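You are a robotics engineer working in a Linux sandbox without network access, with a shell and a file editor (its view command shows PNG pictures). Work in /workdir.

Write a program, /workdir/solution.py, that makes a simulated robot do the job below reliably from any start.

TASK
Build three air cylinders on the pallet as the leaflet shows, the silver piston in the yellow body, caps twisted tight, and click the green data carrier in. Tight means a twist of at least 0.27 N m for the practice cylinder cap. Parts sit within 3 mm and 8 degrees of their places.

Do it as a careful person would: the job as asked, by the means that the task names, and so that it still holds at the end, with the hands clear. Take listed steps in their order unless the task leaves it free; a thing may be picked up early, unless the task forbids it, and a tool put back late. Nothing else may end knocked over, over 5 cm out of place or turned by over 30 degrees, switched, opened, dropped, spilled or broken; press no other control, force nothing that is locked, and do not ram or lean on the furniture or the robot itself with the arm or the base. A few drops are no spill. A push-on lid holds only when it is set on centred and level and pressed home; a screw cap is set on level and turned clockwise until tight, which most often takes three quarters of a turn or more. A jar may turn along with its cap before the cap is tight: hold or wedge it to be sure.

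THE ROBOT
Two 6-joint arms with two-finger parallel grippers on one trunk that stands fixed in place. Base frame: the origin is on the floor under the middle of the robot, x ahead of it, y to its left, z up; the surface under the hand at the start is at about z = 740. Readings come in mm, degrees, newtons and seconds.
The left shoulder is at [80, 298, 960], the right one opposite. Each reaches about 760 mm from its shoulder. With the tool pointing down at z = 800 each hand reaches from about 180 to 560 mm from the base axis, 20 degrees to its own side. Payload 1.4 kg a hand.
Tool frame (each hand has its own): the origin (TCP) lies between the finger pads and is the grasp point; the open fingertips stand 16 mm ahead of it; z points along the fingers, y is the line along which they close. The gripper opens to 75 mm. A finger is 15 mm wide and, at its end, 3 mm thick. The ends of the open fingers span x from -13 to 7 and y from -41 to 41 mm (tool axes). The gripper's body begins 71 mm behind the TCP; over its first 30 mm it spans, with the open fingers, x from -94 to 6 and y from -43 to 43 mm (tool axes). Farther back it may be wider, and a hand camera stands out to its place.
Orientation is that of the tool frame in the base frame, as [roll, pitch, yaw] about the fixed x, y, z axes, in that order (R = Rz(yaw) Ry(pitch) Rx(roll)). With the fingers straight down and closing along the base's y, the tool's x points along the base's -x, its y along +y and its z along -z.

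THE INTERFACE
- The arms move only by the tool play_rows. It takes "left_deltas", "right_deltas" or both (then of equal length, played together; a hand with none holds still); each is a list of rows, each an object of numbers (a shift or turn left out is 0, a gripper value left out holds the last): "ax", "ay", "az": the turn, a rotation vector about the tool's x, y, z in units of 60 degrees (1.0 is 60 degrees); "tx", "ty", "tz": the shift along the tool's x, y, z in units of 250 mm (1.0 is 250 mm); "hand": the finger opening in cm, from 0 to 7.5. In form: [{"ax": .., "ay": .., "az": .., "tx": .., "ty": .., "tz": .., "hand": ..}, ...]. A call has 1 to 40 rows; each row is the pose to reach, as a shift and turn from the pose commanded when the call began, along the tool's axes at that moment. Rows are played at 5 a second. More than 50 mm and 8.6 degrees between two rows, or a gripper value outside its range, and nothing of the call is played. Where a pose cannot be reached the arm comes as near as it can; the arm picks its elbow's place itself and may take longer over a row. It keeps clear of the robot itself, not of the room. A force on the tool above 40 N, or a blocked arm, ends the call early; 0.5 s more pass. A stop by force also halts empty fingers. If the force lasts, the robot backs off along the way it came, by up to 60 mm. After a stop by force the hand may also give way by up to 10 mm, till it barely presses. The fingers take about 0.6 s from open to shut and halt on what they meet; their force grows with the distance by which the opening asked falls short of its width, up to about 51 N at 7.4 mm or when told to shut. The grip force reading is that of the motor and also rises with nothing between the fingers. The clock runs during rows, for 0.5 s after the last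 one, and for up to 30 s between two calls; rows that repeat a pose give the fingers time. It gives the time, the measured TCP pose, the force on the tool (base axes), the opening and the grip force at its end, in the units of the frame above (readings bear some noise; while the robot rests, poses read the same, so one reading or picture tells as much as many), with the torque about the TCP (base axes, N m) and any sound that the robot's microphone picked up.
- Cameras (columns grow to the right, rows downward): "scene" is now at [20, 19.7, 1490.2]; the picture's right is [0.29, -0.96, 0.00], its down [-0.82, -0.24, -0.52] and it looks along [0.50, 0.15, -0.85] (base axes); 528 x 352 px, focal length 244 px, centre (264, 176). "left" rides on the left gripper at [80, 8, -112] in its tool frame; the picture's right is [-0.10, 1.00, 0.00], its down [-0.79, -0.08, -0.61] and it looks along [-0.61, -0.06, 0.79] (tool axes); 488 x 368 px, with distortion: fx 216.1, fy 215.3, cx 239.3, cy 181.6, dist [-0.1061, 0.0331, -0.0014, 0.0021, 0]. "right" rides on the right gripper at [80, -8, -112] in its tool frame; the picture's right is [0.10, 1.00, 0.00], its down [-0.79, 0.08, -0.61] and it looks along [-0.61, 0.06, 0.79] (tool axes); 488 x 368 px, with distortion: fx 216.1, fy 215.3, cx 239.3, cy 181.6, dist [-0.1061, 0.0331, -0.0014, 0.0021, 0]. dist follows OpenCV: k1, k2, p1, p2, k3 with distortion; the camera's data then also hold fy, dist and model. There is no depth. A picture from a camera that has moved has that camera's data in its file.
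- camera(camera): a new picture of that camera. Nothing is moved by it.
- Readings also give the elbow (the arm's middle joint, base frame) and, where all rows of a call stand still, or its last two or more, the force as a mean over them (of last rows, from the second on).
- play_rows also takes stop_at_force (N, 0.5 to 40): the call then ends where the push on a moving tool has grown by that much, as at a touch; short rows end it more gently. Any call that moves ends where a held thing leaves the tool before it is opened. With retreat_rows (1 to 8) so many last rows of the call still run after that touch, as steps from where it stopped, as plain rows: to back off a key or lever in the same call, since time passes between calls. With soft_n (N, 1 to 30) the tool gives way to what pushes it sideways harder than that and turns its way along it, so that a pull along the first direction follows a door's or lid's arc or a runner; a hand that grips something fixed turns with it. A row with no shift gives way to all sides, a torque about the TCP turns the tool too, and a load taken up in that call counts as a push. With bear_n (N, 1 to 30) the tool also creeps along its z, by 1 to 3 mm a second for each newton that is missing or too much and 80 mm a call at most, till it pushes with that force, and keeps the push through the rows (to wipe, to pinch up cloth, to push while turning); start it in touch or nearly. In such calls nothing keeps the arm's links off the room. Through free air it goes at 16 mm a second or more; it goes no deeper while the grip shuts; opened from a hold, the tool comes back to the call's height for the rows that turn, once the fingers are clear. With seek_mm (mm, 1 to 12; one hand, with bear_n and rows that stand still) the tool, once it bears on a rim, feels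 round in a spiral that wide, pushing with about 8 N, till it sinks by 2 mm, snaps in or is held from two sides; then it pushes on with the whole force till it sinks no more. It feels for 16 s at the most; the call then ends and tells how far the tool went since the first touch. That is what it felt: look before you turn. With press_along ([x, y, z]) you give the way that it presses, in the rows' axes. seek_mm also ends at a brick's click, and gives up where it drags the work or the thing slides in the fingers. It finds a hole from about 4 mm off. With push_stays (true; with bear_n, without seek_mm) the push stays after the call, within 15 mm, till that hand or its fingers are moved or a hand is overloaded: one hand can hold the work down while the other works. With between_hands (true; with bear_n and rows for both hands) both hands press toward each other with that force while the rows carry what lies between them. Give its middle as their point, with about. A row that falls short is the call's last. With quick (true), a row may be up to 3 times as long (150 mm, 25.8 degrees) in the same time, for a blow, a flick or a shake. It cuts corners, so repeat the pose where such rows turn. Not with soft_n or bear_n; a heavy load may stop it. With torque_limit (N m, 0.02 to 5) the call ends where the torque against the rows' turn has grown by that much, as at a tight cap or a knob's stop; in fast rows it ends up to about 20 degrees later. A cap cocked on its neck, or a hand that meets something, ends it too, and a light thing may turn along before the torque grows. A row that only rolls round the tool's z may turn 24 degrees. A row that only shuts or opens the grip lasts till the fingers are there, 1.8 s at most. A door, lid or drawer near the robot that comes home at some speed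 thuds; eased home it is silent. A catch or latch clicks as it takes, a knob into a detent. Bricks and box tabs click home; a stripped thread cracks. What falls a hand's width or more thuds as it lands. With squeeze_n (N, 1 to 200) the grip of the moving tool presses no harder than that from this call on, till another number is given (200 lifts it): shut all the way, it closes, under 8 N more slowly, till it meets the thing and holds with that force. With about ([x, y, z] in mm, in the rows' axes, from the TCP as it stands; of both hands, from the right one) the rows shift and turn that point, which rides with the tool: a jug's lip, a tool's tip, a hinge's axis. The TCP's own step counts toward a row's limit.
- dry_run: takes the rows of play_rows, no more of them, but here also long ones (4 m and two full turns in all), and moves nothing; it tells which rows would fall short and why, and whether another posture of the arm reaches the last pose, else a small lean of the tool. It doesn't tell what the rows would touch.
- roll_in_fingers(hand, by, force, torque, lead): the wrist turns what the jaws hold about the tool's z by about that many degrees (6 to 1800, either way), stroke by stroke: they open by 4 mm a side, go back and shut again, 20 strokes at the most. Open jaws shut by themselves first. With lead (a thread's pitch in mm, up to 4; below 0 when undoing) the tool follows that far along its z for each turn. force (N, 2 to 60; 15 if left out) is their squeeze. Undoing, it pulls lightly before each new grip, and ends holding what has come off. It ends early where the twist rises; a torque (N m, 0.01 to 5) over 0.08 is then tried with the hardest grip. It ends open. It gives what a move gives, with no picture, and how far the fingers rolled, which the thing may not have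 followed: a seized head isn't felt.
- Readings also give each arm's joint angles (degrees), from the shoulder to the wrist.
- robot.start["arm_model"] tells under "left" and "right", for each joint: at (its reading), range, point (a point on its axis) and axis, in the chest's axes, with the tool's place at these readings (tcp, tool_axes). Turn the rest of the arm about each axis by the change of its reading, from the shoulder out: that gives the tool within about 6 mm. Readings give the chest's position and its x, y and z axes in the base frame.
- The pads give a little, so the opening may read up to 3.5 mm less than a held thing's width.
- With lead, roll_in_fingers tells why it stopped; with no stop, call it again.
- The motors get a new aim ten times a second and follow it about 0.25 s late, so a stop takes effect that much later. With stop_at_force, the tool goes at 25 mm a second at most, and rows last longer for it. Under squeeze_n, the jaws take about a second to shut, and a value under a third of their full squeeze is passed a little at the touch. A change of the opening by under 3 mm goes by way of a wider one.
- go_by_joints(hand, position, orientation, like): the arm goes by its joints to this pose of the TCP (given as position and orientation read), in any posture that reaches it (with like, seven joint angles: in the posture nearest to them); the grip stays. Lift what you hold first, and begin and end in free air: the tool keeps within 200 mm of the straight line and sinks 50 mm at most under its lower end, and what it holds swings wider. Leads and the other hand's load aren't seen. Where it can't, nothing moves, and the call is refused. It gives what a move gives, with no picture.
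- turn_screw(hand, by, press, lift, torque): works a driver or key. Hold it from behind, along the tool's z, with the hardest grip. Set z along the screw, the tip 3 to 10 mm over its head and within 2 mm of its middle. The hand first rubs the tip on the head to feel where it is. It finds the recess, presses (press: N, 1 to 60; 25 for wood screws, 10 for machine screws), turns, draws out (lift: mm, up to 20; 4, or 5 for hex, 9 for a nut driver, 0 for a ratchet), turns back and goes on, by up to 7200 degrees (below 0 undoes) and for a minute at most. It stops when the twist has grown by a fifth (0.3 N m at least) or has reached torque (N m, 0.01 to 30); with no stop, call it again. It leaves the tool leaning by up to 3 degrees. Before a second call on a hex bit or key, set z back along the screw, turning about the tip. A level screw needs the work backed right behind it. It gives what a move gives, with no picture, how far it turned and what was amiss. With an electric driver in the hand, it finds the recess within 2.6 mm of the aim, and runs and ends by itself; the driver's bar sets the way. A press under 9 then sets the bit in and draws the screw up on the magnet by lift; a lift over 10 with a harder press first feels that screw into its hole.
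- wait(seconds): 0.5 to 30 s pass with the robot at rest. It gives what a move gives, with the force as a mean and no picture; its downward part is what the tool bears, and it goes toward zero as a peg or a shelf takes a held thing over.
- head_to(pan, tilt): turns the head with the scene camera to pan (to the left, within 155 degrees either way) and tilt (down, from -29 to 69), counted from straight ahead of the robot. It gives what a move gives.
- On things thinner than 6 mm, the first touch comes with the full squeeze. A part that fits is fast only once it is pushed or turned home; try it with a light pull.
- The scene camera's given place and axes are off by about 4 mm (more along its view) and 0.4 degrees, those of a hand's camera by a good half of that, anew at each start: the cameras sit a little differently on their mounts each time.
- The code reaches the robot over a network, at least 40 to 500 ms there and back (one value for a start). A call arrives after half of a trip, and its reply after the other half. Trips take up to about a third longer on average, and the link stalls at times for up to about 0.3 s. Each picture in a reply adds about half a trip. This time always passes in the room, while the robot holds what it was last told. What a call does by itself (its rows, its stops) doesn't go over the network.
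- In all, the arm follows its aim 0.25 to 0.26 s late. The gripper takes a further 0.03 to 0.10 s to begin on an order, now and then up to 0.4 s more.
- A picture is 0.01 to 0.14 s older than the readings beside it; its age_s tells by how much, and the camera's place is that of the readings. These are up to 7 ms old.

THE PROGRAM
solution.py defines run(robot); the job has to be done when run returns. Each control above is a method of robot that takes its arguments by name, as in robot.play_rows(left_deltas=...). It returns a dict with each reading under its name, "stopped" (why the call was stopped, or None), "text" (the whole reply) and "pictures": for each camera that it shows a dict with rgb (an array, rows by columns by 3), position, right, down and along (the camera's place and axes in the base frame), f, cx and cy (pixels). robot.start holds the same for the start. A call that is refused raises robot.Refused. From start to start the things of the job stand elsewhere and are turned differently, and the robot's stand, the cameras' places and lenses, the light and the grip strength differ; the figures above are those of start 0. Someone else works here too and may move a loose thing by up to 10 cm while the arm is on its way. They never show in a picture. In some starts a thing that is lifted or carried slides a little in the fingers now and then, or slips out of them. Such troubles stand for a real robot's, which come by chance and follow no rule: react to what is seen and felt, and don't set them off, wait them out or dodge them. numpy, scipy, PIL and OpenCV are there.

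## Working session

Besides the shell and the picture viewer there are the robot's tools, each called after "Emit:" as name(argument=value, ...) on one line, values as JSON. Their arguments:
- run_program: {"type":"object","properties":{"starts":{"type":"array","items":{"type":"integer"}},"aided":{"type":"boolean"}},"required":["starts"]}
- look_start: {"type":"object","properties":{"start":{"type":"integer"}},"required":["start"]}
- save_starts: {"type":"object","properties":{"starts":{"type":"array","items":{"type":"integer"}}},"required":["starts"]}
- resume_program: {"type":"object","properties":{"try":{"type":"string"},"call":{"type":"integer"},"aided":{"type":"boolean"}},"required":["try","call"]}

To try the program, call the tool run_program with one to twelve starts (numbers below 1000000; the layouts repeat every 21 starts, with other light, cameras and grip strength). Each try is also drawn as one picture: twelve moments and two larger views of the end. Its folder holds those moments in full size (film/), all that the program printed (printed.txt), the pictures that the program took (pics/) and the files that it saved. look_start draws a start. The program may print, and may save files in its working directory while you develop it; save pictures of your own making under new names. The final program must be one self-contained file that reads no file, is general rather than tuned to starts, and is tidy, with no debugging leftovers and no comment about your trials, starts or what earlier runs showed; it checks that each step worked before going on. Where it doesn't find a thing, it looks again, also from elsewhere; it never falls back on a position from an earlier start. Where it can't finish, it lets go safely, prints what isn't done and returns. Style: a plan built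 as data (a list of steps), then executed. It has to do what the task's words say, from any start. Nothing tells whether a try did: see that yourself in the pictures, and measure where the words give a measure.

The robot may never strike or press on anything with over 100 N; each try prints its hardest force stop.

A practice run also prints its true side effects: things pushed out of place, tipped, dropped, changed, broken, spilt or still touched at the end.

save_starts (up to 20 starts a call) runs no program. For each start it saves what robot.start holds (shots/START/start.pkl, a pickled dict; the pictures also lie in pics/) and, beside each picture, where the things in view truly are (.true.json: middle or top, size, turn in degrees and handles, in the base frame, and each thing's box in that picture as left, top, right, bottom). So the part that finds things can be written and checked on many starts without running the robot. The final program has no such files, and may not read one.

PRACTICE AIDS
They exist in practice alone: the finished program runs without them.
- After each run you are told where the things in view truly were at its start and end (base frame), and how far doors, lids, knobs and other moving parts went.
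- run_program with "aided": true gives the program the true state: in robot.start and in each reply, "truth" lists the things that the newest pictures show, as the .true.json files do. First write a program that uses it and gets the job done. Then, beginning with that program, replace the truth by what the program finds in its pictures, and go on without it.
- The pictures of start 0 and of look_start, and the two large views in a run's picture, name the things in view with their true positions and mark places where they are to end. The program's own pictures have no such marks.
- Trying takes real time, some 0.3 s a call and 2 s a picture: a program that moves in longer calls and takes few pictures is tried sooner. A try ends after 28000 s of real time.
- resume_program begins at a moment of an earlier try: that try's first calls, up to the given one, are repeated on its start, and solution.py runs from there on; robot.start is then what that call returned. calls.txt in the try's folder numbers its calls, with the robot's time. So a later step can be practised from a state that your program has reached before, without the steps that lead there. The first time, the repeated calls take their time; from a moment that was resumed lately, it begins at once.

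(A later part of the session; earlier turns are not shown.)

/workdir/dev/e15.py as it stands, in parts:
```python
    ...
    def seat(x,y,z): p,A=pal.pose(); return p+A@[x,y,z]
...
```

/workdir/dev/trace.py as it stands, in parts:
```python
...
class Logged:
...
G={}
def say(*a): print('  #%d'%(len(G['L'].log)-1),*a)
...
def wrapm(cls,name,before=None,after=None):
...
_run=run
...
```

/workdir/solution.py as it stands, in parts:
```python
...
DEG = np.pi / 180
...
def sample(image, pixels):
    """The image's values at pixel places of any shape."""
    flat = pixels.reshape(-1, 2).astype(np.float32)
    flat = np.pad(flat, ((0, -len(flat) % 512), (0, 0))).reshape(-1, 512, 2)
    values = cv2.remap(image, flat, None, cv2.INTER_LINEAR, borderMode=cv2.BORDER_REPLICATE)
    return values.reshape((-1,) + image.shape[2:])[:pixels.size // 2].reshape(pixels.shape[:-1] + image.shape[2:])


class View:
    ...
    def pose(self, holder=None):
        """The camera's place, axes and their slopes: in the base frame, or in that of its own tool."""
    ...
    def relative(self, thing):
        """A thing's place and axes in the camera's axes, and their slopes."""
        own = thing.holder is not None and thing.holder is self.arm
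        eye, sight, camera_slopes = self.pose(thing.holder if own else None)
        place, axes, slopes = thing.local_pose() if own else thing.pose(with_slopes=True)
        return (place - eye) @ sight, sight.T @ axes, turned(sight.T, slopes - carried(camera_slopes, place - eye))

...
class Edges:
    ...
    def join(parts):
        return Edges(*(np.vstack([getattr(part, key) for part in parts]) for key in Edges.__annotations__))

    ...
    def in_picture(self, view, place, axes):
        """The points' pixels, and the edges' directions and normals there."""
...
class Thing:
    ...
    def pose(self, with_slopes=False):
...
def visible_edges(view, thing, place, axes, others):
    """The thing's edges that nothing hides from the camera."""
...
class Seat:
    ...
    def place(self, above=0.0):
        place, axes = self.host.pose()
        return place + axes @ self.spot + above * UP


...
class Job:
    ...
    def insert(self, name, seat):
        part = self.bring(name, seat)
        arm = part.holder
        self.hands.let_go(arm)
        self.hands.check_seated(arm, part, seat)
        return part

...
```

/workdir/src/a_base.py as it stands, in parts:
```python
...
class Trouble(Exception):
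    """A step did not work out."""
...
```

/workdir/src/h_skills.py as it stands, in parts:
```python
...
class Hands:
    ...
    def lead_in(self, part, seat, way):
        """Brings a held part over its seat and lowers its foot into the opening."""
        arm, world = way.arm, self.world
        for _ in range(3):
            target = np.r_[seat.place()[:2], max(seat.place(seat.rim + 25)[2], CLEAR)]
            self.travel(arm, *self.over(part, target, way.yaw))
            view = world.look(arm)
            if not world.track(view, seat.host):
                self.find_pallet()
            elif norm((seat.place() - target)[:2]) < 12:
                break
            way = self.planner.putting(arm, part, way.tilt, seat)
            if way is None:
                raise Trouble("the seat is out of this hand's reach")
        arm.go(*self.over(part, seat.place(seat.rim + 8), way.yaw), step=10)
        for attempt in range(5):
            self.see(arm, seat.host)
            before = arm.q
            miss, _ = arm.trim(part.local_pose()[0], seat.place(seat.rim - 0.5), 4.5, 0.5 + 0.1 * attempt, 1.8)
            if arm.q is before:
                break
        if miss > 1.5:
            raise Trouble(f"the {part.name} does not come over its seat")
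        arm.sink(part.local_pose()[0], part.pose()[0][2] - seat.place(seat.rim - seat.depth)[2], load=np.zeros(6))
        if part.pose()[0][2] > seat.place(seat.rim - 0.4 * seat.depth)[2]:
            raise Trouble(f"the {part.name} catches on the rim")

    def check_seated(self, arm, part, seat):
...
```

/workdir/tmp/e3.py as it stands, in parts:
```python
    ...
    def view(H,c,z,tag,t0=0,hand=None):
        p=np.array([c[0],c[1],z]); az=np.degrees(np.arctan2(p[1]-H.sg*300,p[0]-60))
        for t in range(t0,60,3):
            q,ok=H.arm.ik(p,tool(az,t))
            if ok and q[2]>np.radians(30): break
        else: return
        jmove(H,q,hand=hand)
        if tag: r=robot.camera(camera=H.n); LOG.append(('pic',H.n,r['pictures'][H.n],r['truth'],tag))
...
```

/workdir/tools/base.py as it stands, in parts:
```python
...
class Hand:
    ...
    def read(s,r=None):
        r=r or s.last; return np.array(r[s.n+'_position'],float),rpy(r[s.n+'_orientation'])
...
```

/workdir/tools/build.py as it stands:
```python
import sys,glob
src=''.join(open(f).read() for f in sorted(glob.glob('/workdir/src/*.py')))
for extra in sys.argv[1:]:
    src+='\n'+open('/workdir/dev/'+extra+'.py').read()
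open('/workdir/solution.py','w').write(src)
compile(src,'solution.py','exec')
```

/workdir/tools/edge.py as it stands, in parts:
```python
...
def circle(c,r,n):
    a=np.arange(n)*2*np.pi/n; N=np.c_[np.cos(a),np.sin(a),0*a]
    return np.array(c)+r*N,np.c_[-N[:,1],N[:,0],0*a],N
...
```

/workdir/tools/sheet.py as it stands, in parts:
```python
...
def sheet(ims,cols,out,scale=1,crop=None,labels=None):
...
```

Emit:
run_program(starts=[63], aided=true)

```text
start 63: the program ran to its end; ended at 221 s after 141 calls; force stops 0; side effects: practice body red is still touched; picture: runs/027_start63/film.png
truly, at the start (base frame, mm): practice pallet middle [490.0, 135.0, 754.0], turned -90.0 degrees; red practice cylinder body middle [558.0, 531.0, 755.0], turned -24.0 degrees; black practice piston middle [477.0, -264.0, 754.0], turned -2.0 degrees; practice spring middle [374.0, 209.0, 750.0], turned -38.0 degrees; yellow practice cylinder body middle [393.0, 520.0, 755.0], turned -164.0 degrees; silver practice piston middle [608.0, 6.0, 754.0], turned -43.0 degrees; practice spring middle [584.0, 194.0, 750.0], turned 44.0 degrees; white practice cylinder body middle [389.0, 378.0, 755.0], turned 120.0 degrees; black practice piston middle [402.0, -17.0, 754.0], turned 133.0 degrees; practice spring middle [361.0, -37.0, 750.0], turned 171.0 degrees; practice cylinder cap middle [552.0, 461.0, 768.0], turned -90.0 degrees; practice cylinder cap middle [552.0, 385.0, 768.0], turned -90.0 degrees; practice cylinder cap middle [552.0, 309.0, 768.0], turned -90.0 degrees; data carrier middle [361.0, 157.0, 750.0], turned 161.0 degrees; piston and spring board middle [519.0, -116.0, 747.0], turned -88.0 degrees; cylinder shell board middle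 [510.0, 385.0, 753.0], turned -90.0 degrees
truly, at the end (base frame, mm): practice pallet middle [490.0, 135.0, 754.0], turned -90.0 degrees; red practice cylinder body middle [497.0, 211.0, 846.0], turned -106.0 degrees; black practice piston middle [477.0, -264.0, 754.0], turned -2.0 degrees; silver practice piston middle [608.0, 6.0, 754.0], turned -43.0 degrees; white practice cylinder body middle [389.0, 378.0, 755.0], turned 120.0 degrees; black practice piston middle [402.0, -17.0, 754.0], turned 133.0 degrees; practice cylinder cap middle [552.0, 461.0, 768.0], turned -90.0 degrees; practice cylinder cap middle [552.0, 385.0, 768.0], turned -90.0 degrees; practice cylinder cap middle [552.0, 309.0, 768.0], turned -90.0 degrees; data carrier middle [361.0, 157.0, 750.0], turned 161.0 degrees; cylinder shell board middle [510.0, 385.0, 753.0], turned -90.0 degrees; air cylinder leaflet middle [760.0, 204.0, 873.0], turned -86.0 degrees; piston and spring board middle [519.0, -116.0, 747.0], turned -88.0 degrees
#0 look_around cpu 1
  #4 find_fixture pallet True [482.8 133.8 740. ]
  #4 find_fixture piston board True [ 511.8 -118.   740. ]
  #4 find_fixture shell board False [0. 0. 0.]
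  #7 find_fixture shell board True [500.3 384.7 740. ]
  #53 survey [('cap', (544, 309), 8.4), ('cap', (544, 385), 8.2), ('cap', (542, 463), 7.5), ('black piston', (393, -20), 6.7), ('black piston', (467, -266), 4.8), ('carrier', (351, 156), 4.6), ('spring', (577, 194), 4.6), ('white body', (379, 377), 4.4), ('yellow body', (383, 519), 4.1), ('red body', (548, 532), 4.0), ('silver piston', (597, 2), 3.2), ('spring', (352, -40), 3.2), ('silver piston', (364, 206), 3.1), ('white body', (474, 32), 1.0, 'LYING')]
#53 set_body red cpu 31
  #58 take red body [548.9 532.4 755. ] l yaw+70 tilt25 c2.3 lean 0
  #73   held [ 7.6 -0.1 29. ] w 47.1 q0.60 n20 s3 [-1.   2.2  1.3] true [554.0, 528.0] z[796.0, 828.0] tilt 2 yaw -24.0 est-true [-9.   2.   0.9]
  #73 lead_in l yaw-12 tilt25 c0.6
set_body red - the red body catches on the rim
#100 set_body red cpu 36
  #100 lead_in l yaw-12 tilt25 c0.6
set_body red - the red body catches on the rim
#114 set_body red cpu 37
  #114 lead_in l yaw-12 tilt24 c0.6
set_body red - the red body catches on the rim
#130 set_body red cpu 38
  #130 lead_in l yaw-12 tilt24 c0.6
set_body red - the red body catches on the rim
calls 142 pictures 36 cpu 38
```

```bash
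cd /workdir; sed -n 74,105p runs/027_start63/calls.txt | cut -c1-260; cat tools/rep.py | head -60; cat tools/sheet.py
```

```text
74 134.1 s play_rows
75 135.3 s play_rows
76 138.8 s play_rows
77 140.3 s play_rows
78 140.6 s camera
79 142.8 s play_rows
80 143.1 s camera
81 144.7 s play_rows
82 146.0 s play_rows
83 147.2 s play_rows
84 148.4 s play_rows
85 149.7 s play_rows
86 150.9 s play_rows
87 152.2 s play_rows
88 152.5 s camera
89 154.2 s play_rows
90 155.5 s play_rows
91 156.7 s play_rows
92 158.0 s play_rows
93 159.2 s play_rows
94 160.4 s play_rows
95 161.9 s play_rows
96 162.2 s camera
97 164.5 s play_rows
98 165.8 s play_rows
99 167.8 s play_rows
100 169.1 s play_rows
101 170.3 s play_rows
102 170.7 s camera
103 172.8 s play_rows
104 173.1 s camera
105 174.9 s play_rows
import sys,pickle,glob,time
sys.path.insert(0,'/workdir/tools')
for f in sorted(glob.glob('/workdir/src/[a-d]_*.py')): exec(compile(open(f).read(),f,'exec'))
from sheet import *
np.set_printoptions(precision=2,suppress=True,linewidth=200)
NM={'practice pallet':'pallet','cylinder shell board':'shell board','piston and spring board':'piston board','practice cylinder cap':'cap','data carrier':'carrier','practice spring':'spring'}
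def short(n): return NM.get(n,n.replace('practice ','').replace('cylinder ',''))
class Fake:
    def __init__(s,st): s.start=st
def overlay(view,things,others=(),k=3):
    im=cv2.resize(view.rgb,None,fx=k,fy=k,interpolation=cv2.INTER_CUBIC)
    for t in things:
        p,a,_=view.relative(t)
        if p[2]<20: continue
        e=visible_edges(view,t,p,a,others)
        if len(e.points)==0: continue
        for u in e.in_picture(view,p,a)[0]:
            if isinstance(t,Fingers) or sample(view.hidden,u[None])[0]<.1: cv2.circle(im,tuple(int(v) for v in (u+.5)*k),1,(255,0,255),-1)
    return im
def replay(path,verbose=False):
    L=pickle.load(open(path,'rb')); B=Belief(); rb=Fake(L[0][1]); arms={h:Arm(rb,B,h) for h in('left','right')}; B.put('scene',np.zeros(6),np.r_[4,4,4,[.4*DEG]*3])
    for h,a in arms.items():
        v=View(rb.start['pictures'][h],B,a); v.hidden*=0; F=Fingers(a); f=match(v,F); adopt(v,F,f)
        if verbose: print(h,'fingers',round(f.quality,2),B[h,'mount'][:3])
    T={}
    for e in [('pic',0,0,rb.start['truth'])]+L:
        if e[0]=='pic' and len(e)>3:
            for t in e[3]: T.setdefault((t['name'],tuple(t['centre'])),t)
    things=[]
    for t in T.values():
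        n=short(t['name'])
        if n in SHAPES and not(isinstance(SHAPES[n],Plate) and any(x.name==n for x in things)):
            th=Thing(B,n,SHAPES[n]); th.t=t; c=np.array(t['centre'])
            if t['tilt']: ax=rot(UP*t['yaw']*DEG)@rot([np.pi/2,0,0]); c=c-ax[:,2]*10
            else: ax=rot(UP*t['yaw']*DEG); c[2]=t['foot_top_z'][0]
            th.put(c,ax,[.3,.3,.05,0,0,.3*DEG*isinstance(th.shape,Plate)]); things.append(th)
    for e in L:
        if e[0]=='j': a=arms[e[1]]; a.aim=e[2]; a.take(e[3])
        if e[0]=='pic':
            a=arms.get(e[1])
            if a: a.take_camera(e[2])
            v=View(e[2],B,a); o=''
            for th in things:
                if isinstance(th.shape,Plate):
                    p=v.relative(th)[0]
                    if a and norm(p)>380: continue
                    f=match(v,th,things)
                    if f and f.count>50:
                        o+=' %s q%.2f n%d s%.0f %s'%(th.name[:6],f.quality,f.count,f.surprise,f.twist[:3])
                        if f.quality>.5 and f.surprise<40: adopt(v,th,f)
            if verbose: print(e[1],e[4][:12] if len(e)>4 else '',o)
            yield v,things,e
if __name__=='__main__':
    t=time.time()
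    for v,th,e in replay(sys.argv[1],True): pass
    print(time.time()-t)
import sys,pickle,numpy as np,cv2
from PIL import Image
def sheet(ims,cols,out,scale=1,crop=None,labels=None):
    o=[]
    for i,im in enumerate(ims):
        if crop: im=im[crop[1]:crop[3],crop[0]:crop[2]]
        im=cv2.resize(np.ascontiguousarray(im),None,fx=scale,fy=scale,interpolation=cv2.INTER_CUBIC)
        if labels: cv2.putText(im,str(labels[i]),(3,16),0,0.55,(255,255,0),1,cv2.LINE_AA)
        o.append(im)
    h=max(i.shape[0] for i in o); w=max(i.shape[1] for i in o); rows=-(-len(o)//cols)
    W=np.zeros((rows*h,cols*w,3),np.uint8)
    for i,im in enumerate(o): W[(i//cols)*h:(i//cols)*h+im.shape[0],(i%cols)*w:(i%cols)*w+im.shape[1]]=im
    Image.fromarray(W).save(out)
def rgb(r): return list(r['pictures'].values())[0]['rgb']
```

```bash
cd /workdir; ls runs/027_start63; cat > tools/rp.py <<'EOF'
"""replay: python tools/rp.py RUN [hookfile]; runs src (or the run's own copy) against the log"""
import sys,pickle,glob,os
run_dir=glob.glob('/workdir/runs/%s*'%sys.argv[1])[0]
LOG=pickle.load(open(run_dir+'/log.pkl','rb'))
own=run_dir+'/solution.py'
src=open(own).read() if os.path.exists(own) and not os.environ.get('NEW') else ''.join(open(f).read() for f in sorted(glob.glob('/workdir/src/*.py')))+open('/workdir/dev/trace.py').read()
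os.chdir('/workdir/tmp')
exec(compile(src,'solution.py','exec'))
sys.path.insert(0,'/workdir/tools')
from sheet import sheet
class End(BaseException): pass
class Rep:
    class Refused(Exception): pass
    def __init__(s): s.start=LOG[0][2]; s.i=0; s.stop=len(LOG)-1
    def __getattr__(s,name):
        def call(**kw):
            s.i+=1
            if s.i>s.stop or LOG[s.i][0]!=name: print('replay ends at',s.i); raise End()
            r=LOG[s.i][2]
            if isinstance(r,tuple): raise s.Refused(r[1])
            return r
        return call
R=Rep()
def overlay(view,things,others=(),k=3):
    im=cv2.resize(view.rgb,None,fx=k,fy=k,interpolation=cv2.INTER_CUBIC)
    for t in things:
        p,a,_=view.relative(t)
        if p[2]<20: continue
        e=visible_edges(view,t,p,a,others)
        if len(e.points)==0: continue
        for u in e.in_picture(view,p,a)[0]:
            if sample(view.hidden,u[None])[0]<.1: cv2.circle(im,tuple(int(v) for v in (u+.5)*k),1,(255,0,255),-1)
    return im[::-1,::-1]
def go():
    try: _run(G.setdefault('L',Logged(R)))
    except End: pass
if len(sys.argv)>2: exec(open('/workdir/'+sys.argv[2]).read())
else: go()
EOF
cat > tmp/h1.py <<'EOF'
R.stop=100
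def pl(r,a,aims,*k,**kw):
    if R.i>=78: say('aim-q',np.round((a.aim-a.q)/DEG,2).tolist(),'q',(a.q/DEG),'foot',a.held.pose()[0]-S['seat'].place(),'lean',a.held.pose()[1][:2,2]/DEG,'F',r[a.name+'_contact_force'])
S={}
wrapm(Arm,'play',after=pl)
wrapm(Hands,'lead_in',lambda h,p,s,w:S.update(seat=s))
ims=[]
def lk(v,w,a):
    if R.i>=78: ims.append(overlay(v,[a.held,w.pallet],w.things)[300:900,400:1100]); say('look',a.held.pose()[0]-S['seat'].place())
wrapm(World,'look',after=lk)
go()
sheet(ims,2,'a.png')
EOF
OPENBLAS_NUM_THREADS=1 python tools/rp.py 027 tmp/h1.py | tail -32
```

```text
calls.txt
film
film.png
log.pkl
pics
printed.txt
q.pkl
solution.py
  #53 survey [('cap', (544, 309), 8.4), ('cap', (544, 385), 8.2), ('cap', (542, 463), 7.5), ('black piston', (393, -20), 6.7), ('black piston', (467, -266), 4.8), ('carrier', (351, 156), 4.6), ('spring', (577, 194), 4.6), ('white body', (379, 377), 4.4), ('yellow body', (383, 519), 4.1), ('red body', (548, 532), 4.0), ('silver piston', (597, 2), 3.2), ('spring', (352, -40), 3.2), ('silver piston', (364, 206), 3.1), ('white body', (474, 32), 1.0, 'LYING')]
#53 set_body red cpu 26
  #58 take red body [548.9 532.4 755. ] l yaw+70 tilt25 c2.3 lean 0
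  #73   held [ 7.6 -0.1 29. ] w 47.1 q0.60 n20 s3 [-1.   2.2  1.3] true [554.0, 528.0] z[796.0, 828.0] tilt 2 yaw -24.0 est-true [-9.   2.   0.9]
  #73 lead_in l yaw-12 tilt25 c0.6
  #78 look [-4.   0.3 39.2]
  #79 aim-q [-0.3, 1.31, 0.76, -1.28, -1.08, -0.88] q [ 12.7  33.9 102.8  16.   91.6   0.8] foot [-1.3 -0.6 12.7] lean [ 0.3 -0.1] F [-0.5, -1.2, 3.2]
  #80 look [-1.4 -0.7 12.5]
  #81 aim-q [-0.16, 1.31, 0.19, -1.29, 0.98, -0.14] q [ 12.8  34.6 102.7  15.1  92.    0.9] foot [ 1.1 -0.8  8.7] lean [-0.  -0.2] F [-3.9, 0.4, 3.5]
  #82 aim-q [-0.17, -0.06, -0.0, -0.11, 1.08, -0.06] q [ 13.   34.4 102.7  15.   92.1   0.9] foot [ 1.  -0.7  9. ] lean [-0.1 -0.2] F [-1.2, 0.9, 0.1]
  #83 aim-q [-0.08, -0.27, 0.17, -1.34, 1.18, -0.07] q [ 13.   34.5 102.7  15.1  92.1   0.9] foot [ 1.  -0.8  9. ] lean [-0.  -0.2] F [-2.6, 1.4, -0.8]
  #84 aim-q [0.02, -0.24, 0.12, -1.3, 1.39, 0.02] q [ 12.9  34.5 102.6  15.1  92.1   0.9] foot [ 1.1 -0.9  9.1] lean [-0.  -0.2] F [-3.1, 1.4, 0.4]
  #85 aim-q [0.02, -0.22, 0.03, -0.97, 1.41, -0.06] q [ 12.8  34.5 102.7  14.7  92.2   0.9] foot [ 2.8 -0.9  9.4] lean [-0.5 -0.2] F [1.5, -0.7, 0.2]
  #86 aim-q [-0.11, -0.26, 0.11, 1.08, 0.98, -0.1] q [ 12.9  34.5 102.7  14.9  92.4   1. ] foot [ 2.5 -0.   9.2] lean [-0.4 -0.5] F [1.7, 0.4, -0.9]
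  #87 aim-q [-0.08, -0.22, 0.14, 0.85, -0.92, 0.01] q [ 12.9  34.5 102.6  15.2  92.1   0.9] foot [ 1.2 -0.   9.2] lean [-0.1 -0.5] F [-0.1, 0.3, -0.2]
  #88 look [0.7 0.2 8.7]
  #89 aim-q [-0.06, -0.21, 0.06, -1.2, -1.21, -0.14] q [ 12.9  34.4 102.6  15.2  92.1   1. ] foot [0.8 0.4 8.7] lean [-0.1 -0.5] F [0.1, -1.1, -0.4]
  #90 aim-q [-0.05, -0.24, 0.13, -1.34, -1.37, -0.05] q [ 12.9  34.4 102.6  15.2  92.1   1. ] foot [0.9 0.5 8.8] lean [-0.1 -0.5] F [-1.5, 0.3, 0.2]
  #91 aim-q [0.07, -0.23, -0.0, -1.14, -1.0, 0.06] q [ 12.8  34.4 102.7  14.9  91.6   0.9] foot [ 1.2 -1.5  8.7] lean [-0.2  0. ] F [-0.9, 0.3, 0.6]
  #92 aim-q [-0.05, -0.27, 0.15, -0.22, 1.04, -0.05] q [ 12.8  34.5 102.6  15.   92.    0.9] foot [ 1.2 -1.1  8.7] lean [-0.1 -0.1] F [2.3, -1.6, -0.4]
  #93 aim-q [-0.02, -0.24, 0.07, -0.07, 1.3, -0.11] q [ 12.8  34.5 102.7  15.   92.    0.9] foot [ 1.1 -1.2  8.6] lean [-0.1 -0.1] F [-1.4, 0.3, -0.8]
  #94 aim-q [-0.02, -0.23, 0.11, -0.12, 1.5, -0.02] q [ 12.7  34.5 102.6  15.   92.    0.9] foot [ 1.2 -1.2  8.7] lean [-0.1 -0.1] F [-1.9, 0.6, -0.5]
  #95 aim-q [-0.06, -0.24, 0.12, -0.13, 1.25, -0.05] q [ 12.7  34.5 102.6  15.   92.4   0.9] foot [1.6 0.2 8.8] lean [-0.2 -0.5] F [1.2, -0.8, -0.4]
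  #96 look [1.7 0.1 9.1]
  #97 aim-q [-0.13, 2.16, 0.08, 0.02, 0.11, -0.12] q [ 12.8  35.1 102.6  14.9  92.3   1. ] foot [0.8 0.4 5.8] lean [ 0.  -0.5] F [-5.4, 1.2, 4.9]
set_body red - the red body catches on the rim
  #98 aim-q [-0.13, 2.2, -0.02, 0.19, 0.11, -0.12] q [ 12.8  35.1 102.7  14.8  92.3   1. ] foot [1.  0.4 5.8] lean [-0.1 -0.5] F [-5.8, 1.8, 5.3]
  #99 aim-q [-0.14, -1.84, -1.34, 1.1, 1.05, -0.66] q [ 12.7  30.4 100.2  22.5  92.4   0.8] foot [-4.   1.8 42.2] lean [ 0.7 -0.7] F [-0.5, -0.1, -5.2]
  #100 aim-q [0.09, -1.55, -1.03, 1.4, 1.08, -0.69] q [ 12.7  26.2 100.1  26.3  92.4   0.7] foot [-10.2   3.6  69.2] lean [ 0.2 -0.7] F [-1.1, -0.6, -3.9]
#100 set_body red cpu 30
  #100 lead_in l yaw-12 tilt25 c0.6
replay ends at 101
```

View /workdir/tmp/a.png

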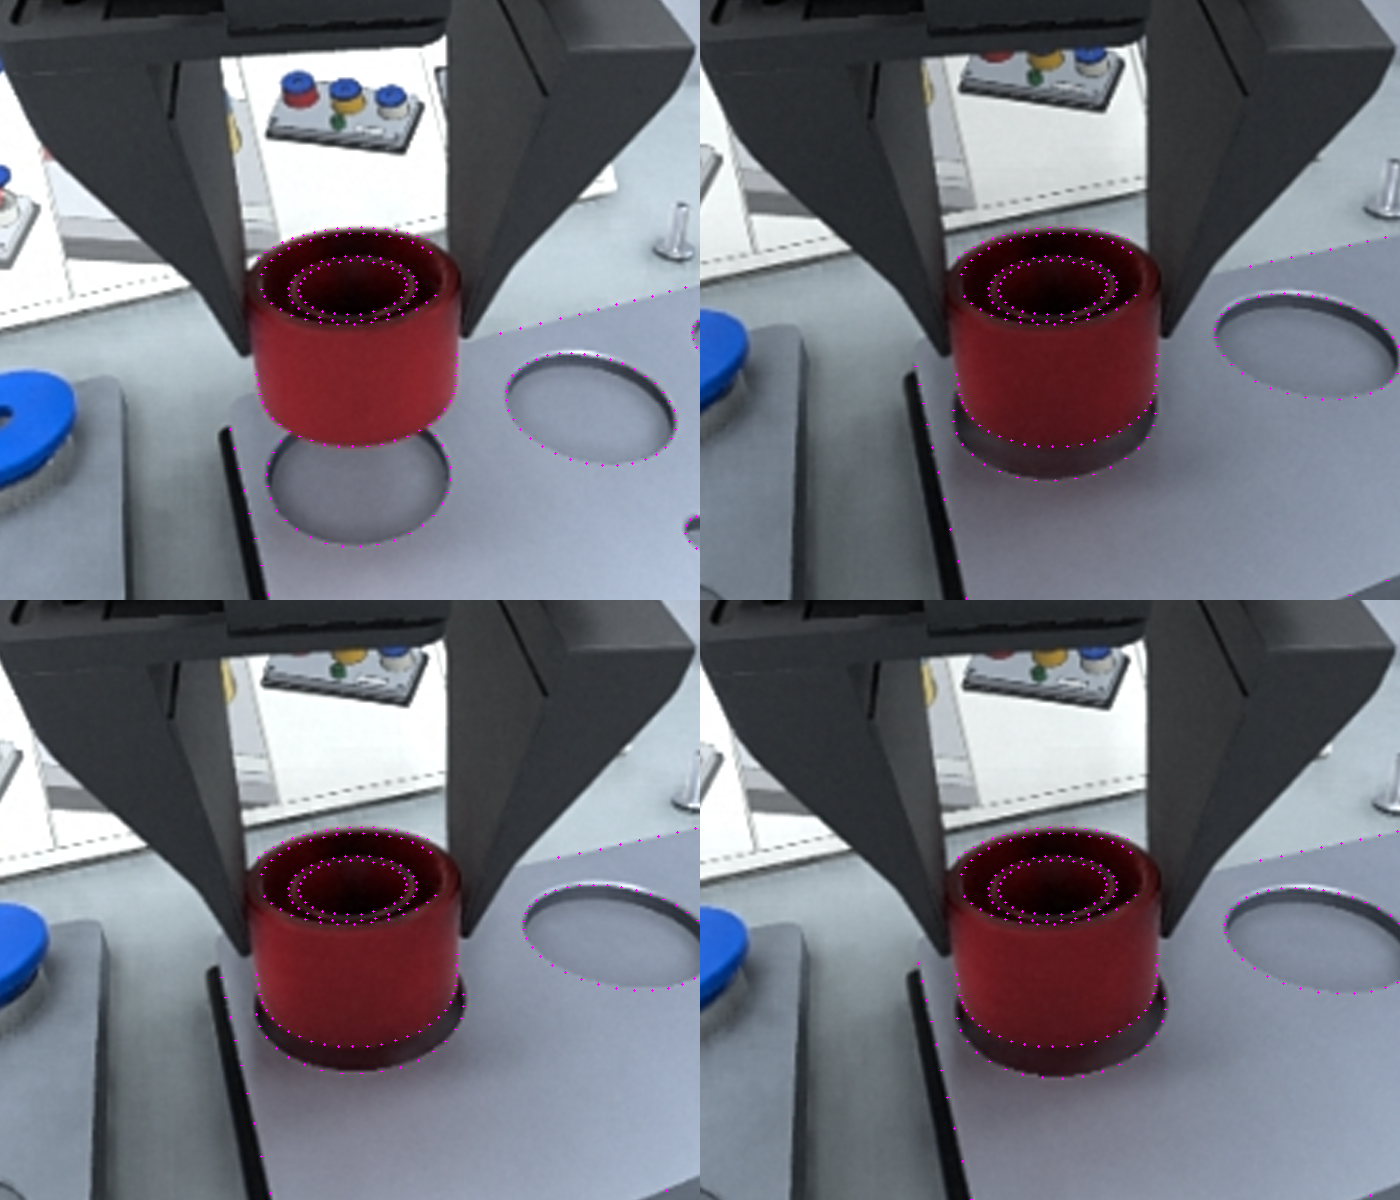

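```bash
cd /workdir; ls runs; grep -n "def " dev/aid.py; sed -n '/def insert/,/^def [a-z]*(/p' dev/aid.py | head -70; for r in runs/01[0-9]* runs/02[0-4]*; do echo $r; grep -i -E "seat|releas|drop|put" $r/printed.txt | head -6 | cut -c1-200; done
```

```text
003_start3
004_start3
005_start17
005_start3
005_start9
006_start13
006_start15
006_start2
006_start4
006_start6
006_start7
007_start3
008_start3
009_start3
010_start0
011_start0
012_start0
013_start3
014_start0
015_start0
016_start0
017_start0
018_start0
019_start3
020_start0
021_start0
022_start0
023_start0
023_start21
024_start6
025_start22
025_start23
025_start25
025_start27
025_start28
025_start36
026_start42
026_start43
026_start44
026_start45
026_start46
026_start47
026_start48
026_start49
026_start50
026_start51
026_start52
027_start63
2:def short(n): return NM.get(n,n.replace('practice ','').replace('cylinder ',''))
3:def said(r): return [l for l in r['text'].split('\n') if l and not any(l.startswith(p) for p in('time','left','right','chest','head'))]
5:    def __init__(s,robot):
18:    def get(s,n,k=0): return [t for t in s.things if t.name==n][k]
19:    def look(s,a,parts=(),tag=None):
34:    def tilt_for(s,a,p,yawoff=0,bend=55):
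38:    def travel(s,a,p,ax,opening=None,z=880):
42:    def true(s,th):
46:    def tr(s,th):
49:    def pick(s,a,th,tipz,tilt,opening,squeeze=30,yawoff=0,lift=True,near=False):
60:    def over(s,a,th,target,yaw):
63:    def state(s,a,tag,th,base): print(tag,'foot',(th.pose()[0]-base).round(1),'F',a.force,'w',a.width,a.reply['stopped'],said(a.reply))
64:    def above(s,a,th,base,rim,extra=(),yawoff=0,off=np.zeros(3)):
70:    def put(s,a,th,base,rim,depth,rel,extra=(),off=np.zeros(3)):
runs/010_start0
runs/011_start0
runs/012_start0
runs/013_start3
runs/014_start0
runs/015_start0
runs/016_start0
runs/017_start0
runs/018_start0
runs/019_start3
runs/020_start0
runs/021_start0
runs/022_start0
runs/023_start0
runs/023_start21
runs/024_start6
```

```bash
cd /workdir; sed -n 60,90p dev/aid.py; for r in runs/019* runs/020* runs/023* runs/024*; do echo $r; head -30 $r/printed.txt | cut -c1-170; done | head -90
```

```text
    def over(s,a,th,target,yaw):
        p,A,_=th.local_pose(); f=tool_axes(yaw,0); f=turn_between(f@A[:,2],UP)@f
        return target-f@p,f
    def state(s,a,tag,th,base): print(tag,'foot',(th.pose()[0]-base).round(1),'F',a.force,'w',a.width,a.reply['stopped'],said(a.reply))
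    def above(s,a,th,base,rim,extra=(),yawoff=0,off=np.zeros(3)):
        yaw=a.heading(base())+yawoff
        s.travel(a,*s.over(a,th,base()+UP*(rim+30),yaw)); s.look(a,[th]+list(extra))
        a.go(*s.over(a,th,base()+UP*(rim+8),yaw),step=10); s.look(a,[th]+list(extra),'over')
        for k in range(2):
            m=a.trim(th.local_pose()[0],base()+UP*(rim-.5)+off,4.5); s.look(a,[th]+list(extra)); print('trim',np.array(m),a.tries,end=' ')
    def put(s,a,th,base,rim,depth,rel,extra=(),off=np.zeros(3)):
        s.above(a,th,base,rim,extra,off=off); foot=th.local_pose()[0]
        a.sink(foot,th.pose()[0][2]-base()[2]-rim+depth,load=np.zeros(6)); s.state(a,'down',th,base())
        a.follow([a.q]); a.grip(rel); th.hand_to(None); th.put(base(),np.eye(3),[1,1,1,0,0,0]); o,f=a.true_pose(a.q); a.go(o+UP*35,f,step=10); a.grip(75); s.look(a,[th],'after'); print(s.tr(th))
runs/019_start3
---- 490 12 0 0 [ 305.   -124.35  740.  ]
26 F 1.0 23.2 lead [ 8.   4.2 -0.2] err -59 -73 = 94 rot 12.0 tip [-8. 10.  2.] []
29 F 0.8 25.9 lead [ 8.9  4.6 -0.2] err -66 -80 = 104 rot 13.3 tip [-9. 11.  1.] []
32 F 5.2 28.9 lead [ 9.7  4.9 -0. ] err -74 -86 = 113 rot 14.6 tip [-10.  11.  -1.] []
35 F -1.3 7.0 lead [0. 0. 0.] err 0 0 = 0 rot 0.0 tip [-8.  9.  4.] ['stopped in row 4 (left hand): the arm was blocked (hand on something outside); the commanded pose is
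---- 490 12 0.25 0 [ 305.   -124.35  740.  ]
26 F -3.9 25.5 lead [ 7.1  2.9 -9.2] err -8 -69 = 69 rot 0.8 tip [-5.  6.  3.] ['stops so far: 1']
29 F -4.4 27.3 lead [  8.    3.1 -10.2] err -10 -76 = 77 rot 0.9 tip [-5.  7.  3.] ['stops so far: 1']
32 F -5.8 28.8 lead [  8.9   3.3 -11.2] err -11 -84 = 85 rot 1.0 tip [-5.  7.  3.] ['stops so far: 1']
35 F -5.1 31.2 lead [  9.5   3.7 -12.2] err -13 -91 = 92 rot 1.0 tip [-6.  7.  1.] ['stops so far: 1']
38 F -2.8 34.5 lead [  9.9   3.9 -13.3] err -13 -94 = 95 rot 0.5 tip [-7.  9. -3.] ['stops so far: 1']
41 F -1.4 6.2 lead [0. 0. 0.] err 0 0 = 0 rot 0.0 tip [-5.  6.  4.] ['stopped in row 4 (left hand): the arm was blocked (hand on something outside); the commanded pose is
---- 380 0 0 0 [250.   -29.09 740.  ]
26 F -1.9 23.2 lead [ 6.2  2.7 -8.4] err -9 -53 = 53 rot 0.6 tip [-6. 10.  0.] ['stops so far: 2']
29 F -0.7 26.0 lead [ 6.9  2.9 -9.3] err -10 -58 = 59 rot 0.6 tip [-7. 10. -0.] ['stops so far: 2']
32 F -0.5 29.4 lead [  7.6   3.2 -10.2] err -12 -64 = 65 rot 0.6 tip [-7. 10. -1.] ['stops so far: 2']
35 F -1.2 31.8 lead [  8.1   3.6 -11.4] err -12 -69 = 70 rot 0.3 tip [-7. 11. -1.] ['stops so far: 2']
38 F 1.1 32.8 lead [  8.4   3.6 -12.3] err -11 -71 = 72 rot 0.3 tip [-9. 14. -5.] ['stops so far: 2']
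41 F 1.5 36.1 lead [  9.1   3.9 -13.3] err -13 -77 = 78 rot 0.3 tip [-9. 14. -5.] ['stops so far: 2']
---- 560 25 0.2 0 [ 419.96 -128.98  740.  ]
26 F -0.2 23.2 lead [8.8 4.  2.6] err -73 -94 = 119 rot 15.4 tip [-3.  4. 14.] ['stops so far: 2']
29 F -5.6 25.5 lead [9.7 4.6 3. ] err -83 -103 = 133 rot 17.3 tip [-3.  4. 13.] ['stops so far: 2']
32 F -2.0 7.2 lead [0. 0. 0.] err 0 0 = 0 rot 0.0 tip [-2.  5. 16.] ['stopped in row 4 (left hand): the arm was blocked (hand on something outside); the commanded pose is
---- 490 12 0 1 [ 305.   -124.35  740.  ]
bear F -11.6 30.3 lead [ 0.4  3.7 -3.1] err -10 -18 = 20 rot 0.9 tip [-5.  7. -1.] ['stops so far: 3']
bear F -11.0 30.8 lead [ 0.2  3.8 -3.2] err -10 -17 = 20 rot 0.8 tip [-5.  7. -2.] ['stops so far: 3']
bear F -11.2 30.4 lead [ 0.1  4.1 -3.5] err -10 -17 = 20 rot 0.7 tip [-5.  7. -2.] ['stops so far: 3']
---- 560 25 0 1 [ 419.96 -128.98  740.  ]
bear F -2.0 4.2 lead [ 1.   4.  -3.7] err -10 -26 = 28 rot 2.1 tip [ 3.  2. 19.] ['stopped in row 25 (left hand): the arm was blocked (hand on something outside); the com
calls 71 cpu 2
runs/020_start0
tilt 0.0 [504.3 210.  762. ]
MOVED white body
look at  pallet q0.81 n128 s1 [-0.5 -0.2  0.2] white  q0.85 n162 s5 [-0.2 -1.  -0.1]
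trim [0.89 0.36] 7 roll -0.9
grip 46.8 28.5 [-0.89  0.   29.76]
look held  pallet q0.84 n162 s1 [ 0.  -0.   0.7] white  q0.83 n125 s2 [-0.2 -0.6  0.3]
white body est-true [-1.3  1.   0. ] tilt 1 est 0.7 z [780.0, 811.0] yaw 121.0 [-0.67  0.05 30.34]
look over  pallet q0.76 n177 s3 [-1.   0.3 -0.4] shell  q0.85 n81 s0 [-0.   0.1 -0.3] white  q0.80 n127 s1 [-0.1 -0.1  0. ]
trim [0.55 4.4 ] 3 trim [0.5  4.16] 1 down foot [ 1.5 -0.   5.5] F [-4.   1.4  3.3] w 46.8 None []
look after  pallet q0.77 n184 s0 [-0.3  0.3 -0. ] shell  q0.85 n86 s0 [ 0.1  0.2 -0.4] white  q0.92 n142 s2 [-0.3 -1.  -0.9]
white body est-true [1.  0.1 0.1] tilt 0 est 0.0 z [762.0, 792.0] yaw 96.0
look at  cap q0.90 n68 s0 [0.3 0.1 0.1]
trim [0.64 1.34] 10 roll -0.2
grip 46.8 29.2 [ 1.41 -0.05 23.  ]
look held  shell  q0.82 n83 s2 [0.3 1.3 0.7] cap q0.85 n54 s1 [-0.1 -0.8 -0.2]
cap est-true [0.  0.  0.3] tilt 0 est 0.2 z [795.0, 808.0] yaw -90.0 [ 1.38 -0.02 23.2 ]
look over  pallet q0.93 n203 s1 [-0.2  0.4 -0. ] shell  q0.85 n72 s1 [-0.  -0.1 -0.4] cap q0.85 n54 s0 [ 0.  0. -0.] white  q0.85 n63 s1 [ 0.1 -0.2 -0.5]
trim [0.52 5.4 ] 2 trim [0.4  5.87] 2 down foot [ 1.  -0.5  7.1] F [-2.7 -0.1  2.4] w 46.8 None []
look after  pallet q0.87 n204 s1 [ 0.3 -0.1  0.4] shell  q0.86 n85 s1 [ 0.1  0.4 -0.2] cap q0.91 n68 s0 [-0.1  0.5  0.4]
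cap est-true [0.7 0.1 0.6] tilt 0 est 0.0 z [785.0, 797.0] yaw -103.0
look at  pallet q0.83 n169 s3 [-0.   0.7  0.8] shell  q0.89 n129 s0 [-0.1 -0.1  0.1] cap q0.90 n68 s0 [-0.1  0.1  0.1]
trim [0.7  0.56] 1 roll 0.7
grip 46.4 50.8 [-0.06  0.03 25.7 ]
press 20 4 [ 5.   0.  15.9] None
15 ++-++- F -10 0 19 Mz 0.14 lead [ 0.3  6.6  1.6 -8.4  1.7 -1.2] body 95 rel 148 at [505.0, 208.0] tilt 0 pal [[490.0, 135.0]] []
30 +-+-+- F 5 0 18 Mz 0.1 lead [  0.4   3.9   2.7 -10.    0.7  -1.2] body 95 rel 133 at [505.0, 209.0] tilt 0 pal [[490.0, 135.0]] []
45 +-+-+- F 6 0 17 Mz 0.15 lead [ 0.4  4.   2.1 -9.  -0.2 -1.4] body 94 rel 119 at [505.0, 209.0] tilt 0 pal [[490.0, 135.0]] []
60 +-+-0- F 5 1 18 Mz 0.13 lead [ 0.4  4.   2.3 -8.6 -2.1 -1.7] body 93 rel 105 at [505.0, 209.0] tilt 0 pal [[490.0, 135.0]] []
-30 -+-+++ F -6 -1 1 Mz -0.08 lead [-0.4  1.  -0.1  0.5  1.1  1.1]  []
-60 --+-++ F 12 1 -0 Mz -0.1 lead [-0.3 -2.   0.5 -0.7  1.2  1.4]  []
runs/023_start0
tilt 0.0 [504.3 210.  762. ]
look at  pallet q0.83 n77 s1 [-0.2  0.5  0.2] cap q0.91 n68 s0 [ 0.1 -0.1  0.2]
trim [ 0.57 -0.49] 3 roll 0.1
grip 47.0 29.5 [-1.6  -0.23 22.33]
look held  pallet q0.75 n95 s1 [-0.5  1.2  0. ] shell  q0.82 n87 s2 [0.4 0.4 0.2] cap q0.83 n52 s1 [-0.2  0.4 -0.1]
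cap est-true [-0.1  0.4 -0.4] tilt 0 est 0.5 z [801.0, 813.0] yaw -90.0 [-2.4  -0.04 21.35]
look over  pallet q0.85 n107 s3 [-0.   1.4  0.6] cap q0.85 n52 s0 [-0.   0.1  0.1] white  q0.76 n46 s1 [ 0.6  0.1 -0.3]
trim [0.34 4.88] 2 trim [0.08 4.52] 3 down foot [-1.2 -0.   2.8] F [-4.  -0.5  2.1] w 47.0 None []
look after  pallet q0.87 n134 s2 [-0.5  0.8  0.4] shell  q0.84 n84 s2 [ 0.5  0.3 -0.4] cap q0.92 n68 s1 [0.5 0.6 0.4]
cap est-true [0.  1.2 0.1] tilt 0 est 0.0 z [763.0, 775.0] yaw -78.0
look at  shell  q0.74 n108 s2 [0.2 0.6 0.7] cap q0.92 n68 s2 [-0.6 -0.1  0.4]
trim [0.54 0.11] 2 roll 0.7
grip 46.2 50.9 [-0.07 -0.58 25.69]
press 20 0 [ 1.5  1.2 14.1] None
35 +-+-+- F 5 -0 17 Mz 0.12 lead [ 0.2  3.4  2.4 -4.  -0.1 -1.6] body 118 rel 130 at [389.0, 378.0] tilt 0 []
66 +-+-+- F 5 -0 15 Mz 0.15 lead [ 0.2  3.3  2.6 -3.3 -2.1 -1.5] body 116 rel 101 at [389.0, 378.0] tilt 0 []
True [ 16.54  21.11 134.9  -67.47  17.29   0.07]
look left  cap q0.76 n54 s1 [-0.1 -0.  -0.4]
True [  8.35  23.61 134.83 -68.82   8.35  -0.01]
look right  white  q0.79 n49 s1 [ 4.1  0.5 -2.9]
look right  white  q0.77 n49 s5 [2.2 0.2 1.8]
look right  white  q0.74 n67 s2 [-0.8  0.7  0.8]
look right  white  q0.75 n49 s2 [ 0.1 -0.3  1. ]
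w 46.8 46.2
(0.0, 0.0) got 0.0 0.1 rel -0.1 M [-0.05 -0.09] lead6 [np.float64(0.0), np.float64(-0.1)] []
(10.0, 10.0) got 8.6 8.8 rel -0.2 M [0.17 0.1 ] lead6 [np.float64(-0.9), np.float64(-1.1)] []
(0.0, 0.0) got 0.4 0.7 rel -0.3 M [-0.12 -0.01] lead6 [np.float64(0.9), np.float64(0.9)] []
```

```bash
cd /workdir; sed -i 's/^R.stop=100/R.stop=141/; s/if R.i>=78: say/if R.i>=102: say/; s/if R.i>=78: ims.append(overlay(v,\[a.held,w.pallet\],w.things)\[300:900,400:1100\]); say(.look.,a.held.pose()\[0\]-S\[.seat.\].place())/if R.i>=102: ims.append(overlay(v,[a.held,w.pallet],w.things)[300:900,400:1100]); say("look",a.held.pose()[0]-S["seat"].place(),true_of(a.held),S["seat"].place())/' tmp/h1.py; OPENBLAS_NUM_THREADS=1 python tools/rp.py 027 tmp/h1.py | tail -42 | cut -c1-200
```

```text
  #107 aim-q [0.05, -0.31, -0.17, -0.93, -0.84, 0.08] q [ 12.6  34.4 103.   14.6  91.5   0.6] foot [ 1.1 -0.4  8.5] lean [-0.3  0.1] F [0.2, -0.6, -1.2]
  #108 look [ 0.9 -0.2  8.1] true [506.0, 208.0] z[770.0, 800.0] tilt 0 yaw -106.0 est-true [-10.7  -0.5   0.1] [494.4 207.7 762. ]
  #109 aim-q [-0.03, -1.86, -0.0, -0.13, -0.06, 0.01] q [ 12.6  34.2 102.9  14.8  91.6   0.6] foot [ 1.1 -0.3  9. ] lean [-0.3  0. ] F [6.2, -2.1, -2.4]
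  #110 look [ 1.2 -0.2  8.9] true [507.0, 208.0] z[771.0, 801.0] tilt 0 yaw -106.0 est-true [-11.5  -0.5  -0.1] [494.5 207.7 762. ]
  #111 aim-q [-0.04, 1.9, -0.06, 0.11, -0.0, -0.1] q [ 12.6  35.  102.9  14.8  91.7   0.7] foot [0.1 0.  5.5] lean [ 0. -0.] F [-6.7, 1.3, 4.6]
set_body red - the red body catches on the rim
  #112 aim-q [-0.03, 1.89, -0.08, 0.13, 0.0, -0.09] q [ 12.6  35.  102.9  14.8  91.7   0.7] foot [0.  0.  5.4] lean [ 0. -0.] F [-6.8, 1.4, 4.5]
  #113 aim-q [-0.16, -1.89, -1.04, 1.05, 0.89, -0.62] q [12.5 30.4 99.8 22.7 91.9  0.5] foot [-2.4  1.3 43.4] lean [ 0.6 -0.3] F [0.1, -0.8, -3.7]
  #114 aim-q [-0.06, -1.46, -1.14, 1.36, 1.04, -0.74] q [12.5 26.5 99.6 26.4 91.9  0.5] foot [-8.8  2.6 69.1] lean [ 0.2 -0.2] F [-0.1, -0.8, -3.3]
#114 set_body red cpu 31
  #114 lead_in l yaw-12 tilt24 c0.6
  #115 aim-q [0.09, 0.79, 0.52, -1.17, -0.91, 0.71] q [12.7 30.9 99.8 22.6 91.6  0.7] foot [-3.1  1.2 41.2] lean [ 0.9 -0.2] F [-0.7, 0.3, 0.8]
  #116 look [-2.7  0.9 41.5] true [503.0, 209.0] z[803.0, 834.0] tilt 1 yaw -106.0 est-true [-11.   -0.5   0.5] [494.5 207.7 762. ]
  #117 aim-q [-0.1, 1.19, 1.15, -1.65, 0.91, 0.73] q [ 12.5  33.8 101.9  16.9  91.8   0.8] foot [ 0.9  0.2 16.2] lean [ 0.1 -0.1] F [0.1, -0.6, 2.3]
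  #118 look [ 0.7  0.1 16.1] true [506.0, 209.0] z[778.0, 808.0] tilt 0 yaw -106.0 est-true [-10.8  -1.2   0.1] [494.5 207.7 762. ]
  #119 aim-q [-0.05, 1.23, -0.18, -1.25, -0.82, 0.07] q [ 12.5  34.8 102.   16.   91.6   0.7] foot [0.7 0.  9.4] lean [ 0.3 -0.1] F [-3.2, 0.3, 2.1]
  #120 aim-q [-0.08, -0.17, -0.08, -1.35, -0.09, -0.03] q [ 12.6  34.7 102.   15.9  91.7   0.8] foot [1.2 0.  9.5] lean [ 0.2 -0.1] F [-0.8, -0.5, 0.5]
  #121 look [1.1 0.1 9.4] true [507.0, 209.0] z[771.0, 801.0] tilt 0 yaw -106.0 est-true [-11.3  -1.2   0.4] [494.5 207.7 762. ]
  #122 aim-q [-0.06, -0.22, -0.06, -0.81, -0.91, 0.07] q [ 12.6  34.7 101.9  15.4  91.6   0.7] foot [ 3.9 -0.6 10.4] lean [-0.4  0. ] F [0.9, -0.1, -0.2]
  #123 aim-q [-0.05, -0.29, -0.06, 0.92, -1.03, -0.02] q [ 12.6  34.7 101.9  16.1  91.6   0.8] foot [1.2 0.1 9.7] lean [ 0.2 -0.1] F [-0.2, 0.3, -0.3]
  #124 aim-q [0.04, -0.3, -0.01, -1.39, -1.05, 0.06] q [ 12.6  34.7 101.8  16.3  91.5   0.7] foot [ 0.5 -0.1  9.5] lean [ 0.4 -0. ] F [-2.7, 1.0, -0.6]
  #125 aim-q [-0.1, -0.23, -0.2, -1.02, -0.21, -0.05] q [ 12.7  34.7 101.9  15.9  91.7   0.8] foot [ 1.7 -0.   9.7] lean [ 0.1 -0.1] F [-1.7, 0.2, 0.2]
  #126 look [ 1.7 -0.1  9.8] true [507.0, 208.0] z[771.0, 802.0] tilt 0 yaw -106.0 est-true [-10.8  -0.5  -0.2] [494.5 207.7 762. ]
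  #127 aim-q [0.08, 1.98, -0.1, 0.07, 0.13, 0.02] q [ 12.5  35.4 101.9  15.8  91.6   0.7] foot [ 0.5 -0.2  6.3] lean [ 0.5 -0. ] F [-8.5, 1.0, 5.7]
set_body red - the red body catches on the rim
  #128 aim-q [0.09, 1.96, -0.07, 0.05, 0.14, 0.02] q [ 12.5  35.4 101.9  15.8  91.6   0.7] foot [ 0.6 -0.2  6.3] lean [ 0.5 -0. ] F [-8.9, 1.6, 3.8]
  #129 aim-q [-0.15, -1.86, -1.27, 1.22, 0.76, -0.69] q [12.5 31.  98.9 23.5 91.8  0.7] foot [-2.   0.9 42.8] lean [ 1.  -0.3] F [0.4, -0.3, -5.1]
  #130 aim-q [-0.19, -1.56, -1.06, 1.15, 0.96, -0.71] q [12.4 27.2 98.6 27.5 91.8  0.7] foot [-8.6  2.3 68.8] lean [ 0.8 -0.2] F [-1.1, -0.4, -3.4]
#130 set_body red cpu 32
  #130 lead_in l yaw-12 tilt24 c0.6
  #131 aim-q [0.12, 0.93, 0.59, -1.15, -0.76, 0.71] q [12.7 30.7 99.8 22.5 91.5  0.8] foot [-1.9  0.8 43.5] lean [ 0.5 -0. ] F [1.4, -0.4, 2.7]
  #132 look [-1.2  0.7 43.7] true [505.0, 209.0] z[805.0, 836.0] tilt 0 yaw -106.0 est-true [-11.6  -0.6   0.7] [494.5 207.7 762. ]
  #133 aim-q [-0.11, 1.12, 0.95, -1.39, 0.79, 0.69] q [ 12.6  33.9 102.   16.6  91.9   0.9] foot [ 0.7  0.6 15.3] lean [ 0.  -0.1] F [0.4, 0.4, 3.1]
  #134 look [ 0.9  0.2 15.6] true [507.0, 209.0] z[777.0, 807.0] tilt 0 yaw -106.0 est-true [-11.6  -1.1   0.6] [494.5 207.7 762. ]
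  #135 aim-q [-0.01, 1.21, -0.17, -1.42, -0.67, 0.1] q [ 12.6  34.7 102.   16.1  91.5   0.8] foot [ 0.4 -0.1  9.9] lean [0.3 0.1] F [-5.5, -0.2, 1.7]
  #136 aim-q [-0.09, -0.16, -0.1, -1.35, -0.17, 0.04] q [ 12.6  34.6 102.   15.8  91.7   0.7] foot [ 1.8 -0.  10.5] lean [-0.  0.] F [-1.1, 0.0, -0.4]
  #137 look [ 1.7  0.  10.2] true [507.0, 209.0] z[772.0, 802.0] tilt 0 yaw -106.0 est-true [-10.8  -1.3   0.2] [494.5 207.7 762. ]
  #138 aim-q [0.09, 1.94, -0.23, 0.11, 0.09, -0.08] q [ 12.5  35.3 102.1  15.7  91.6   0.8] foot [0.4 0.1 6.2] lean [0.3 0.1] F [-5.7, 0.8, 4.6]
set_body red - the red body catches on the rim
  #139 aim-q [0.09, 1.92, -0.2, 0.1, 0.1, -0.07] q [ 12.5  35.3 102.1  15.7  91.6   0.8] foot [0.5 0.1 6.2] lean [0.3 0.1] F [-5.1, 0.4, 5.1]
  #140 aim-q [-0.12, -1.84, -1.2, 1.09, 0.7, -0.59] q [12.4 30.9 98.9 23.5 91.8  0.7] foot [-1.8  1.1 43.3] lean [ 0.9 -0.2] F [0.1, 0.2, -5.5]
  #141 aim-q [-0.25, -1.59, -0.97, 1.25, 0.83, -0.76] q [12.5 27.2 98.4 27.3 91.9  0.7] foot [-7.1  2.  69.2] lean [ 0.5 -0.1] F [-2.3, -0.4, -2.8]
```

```bash
cd /workdir; python - <<'EOF'
p='src/h_skills.py'; s=open(p).read()
s=s.replace('''        if part.pose()[0][2] > seat.place(seat.rim - 0.4 * seat.depth)[2]:
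            raise Trouble(f"the {part.name} catches on the rim")
''','')
s=s.replace('''        if miss > 1.5:''','''        if miss > 2.5:''')
open(p,'w').write(s)
EOF
python tools/build.py trace
```

```text
(no output)
```

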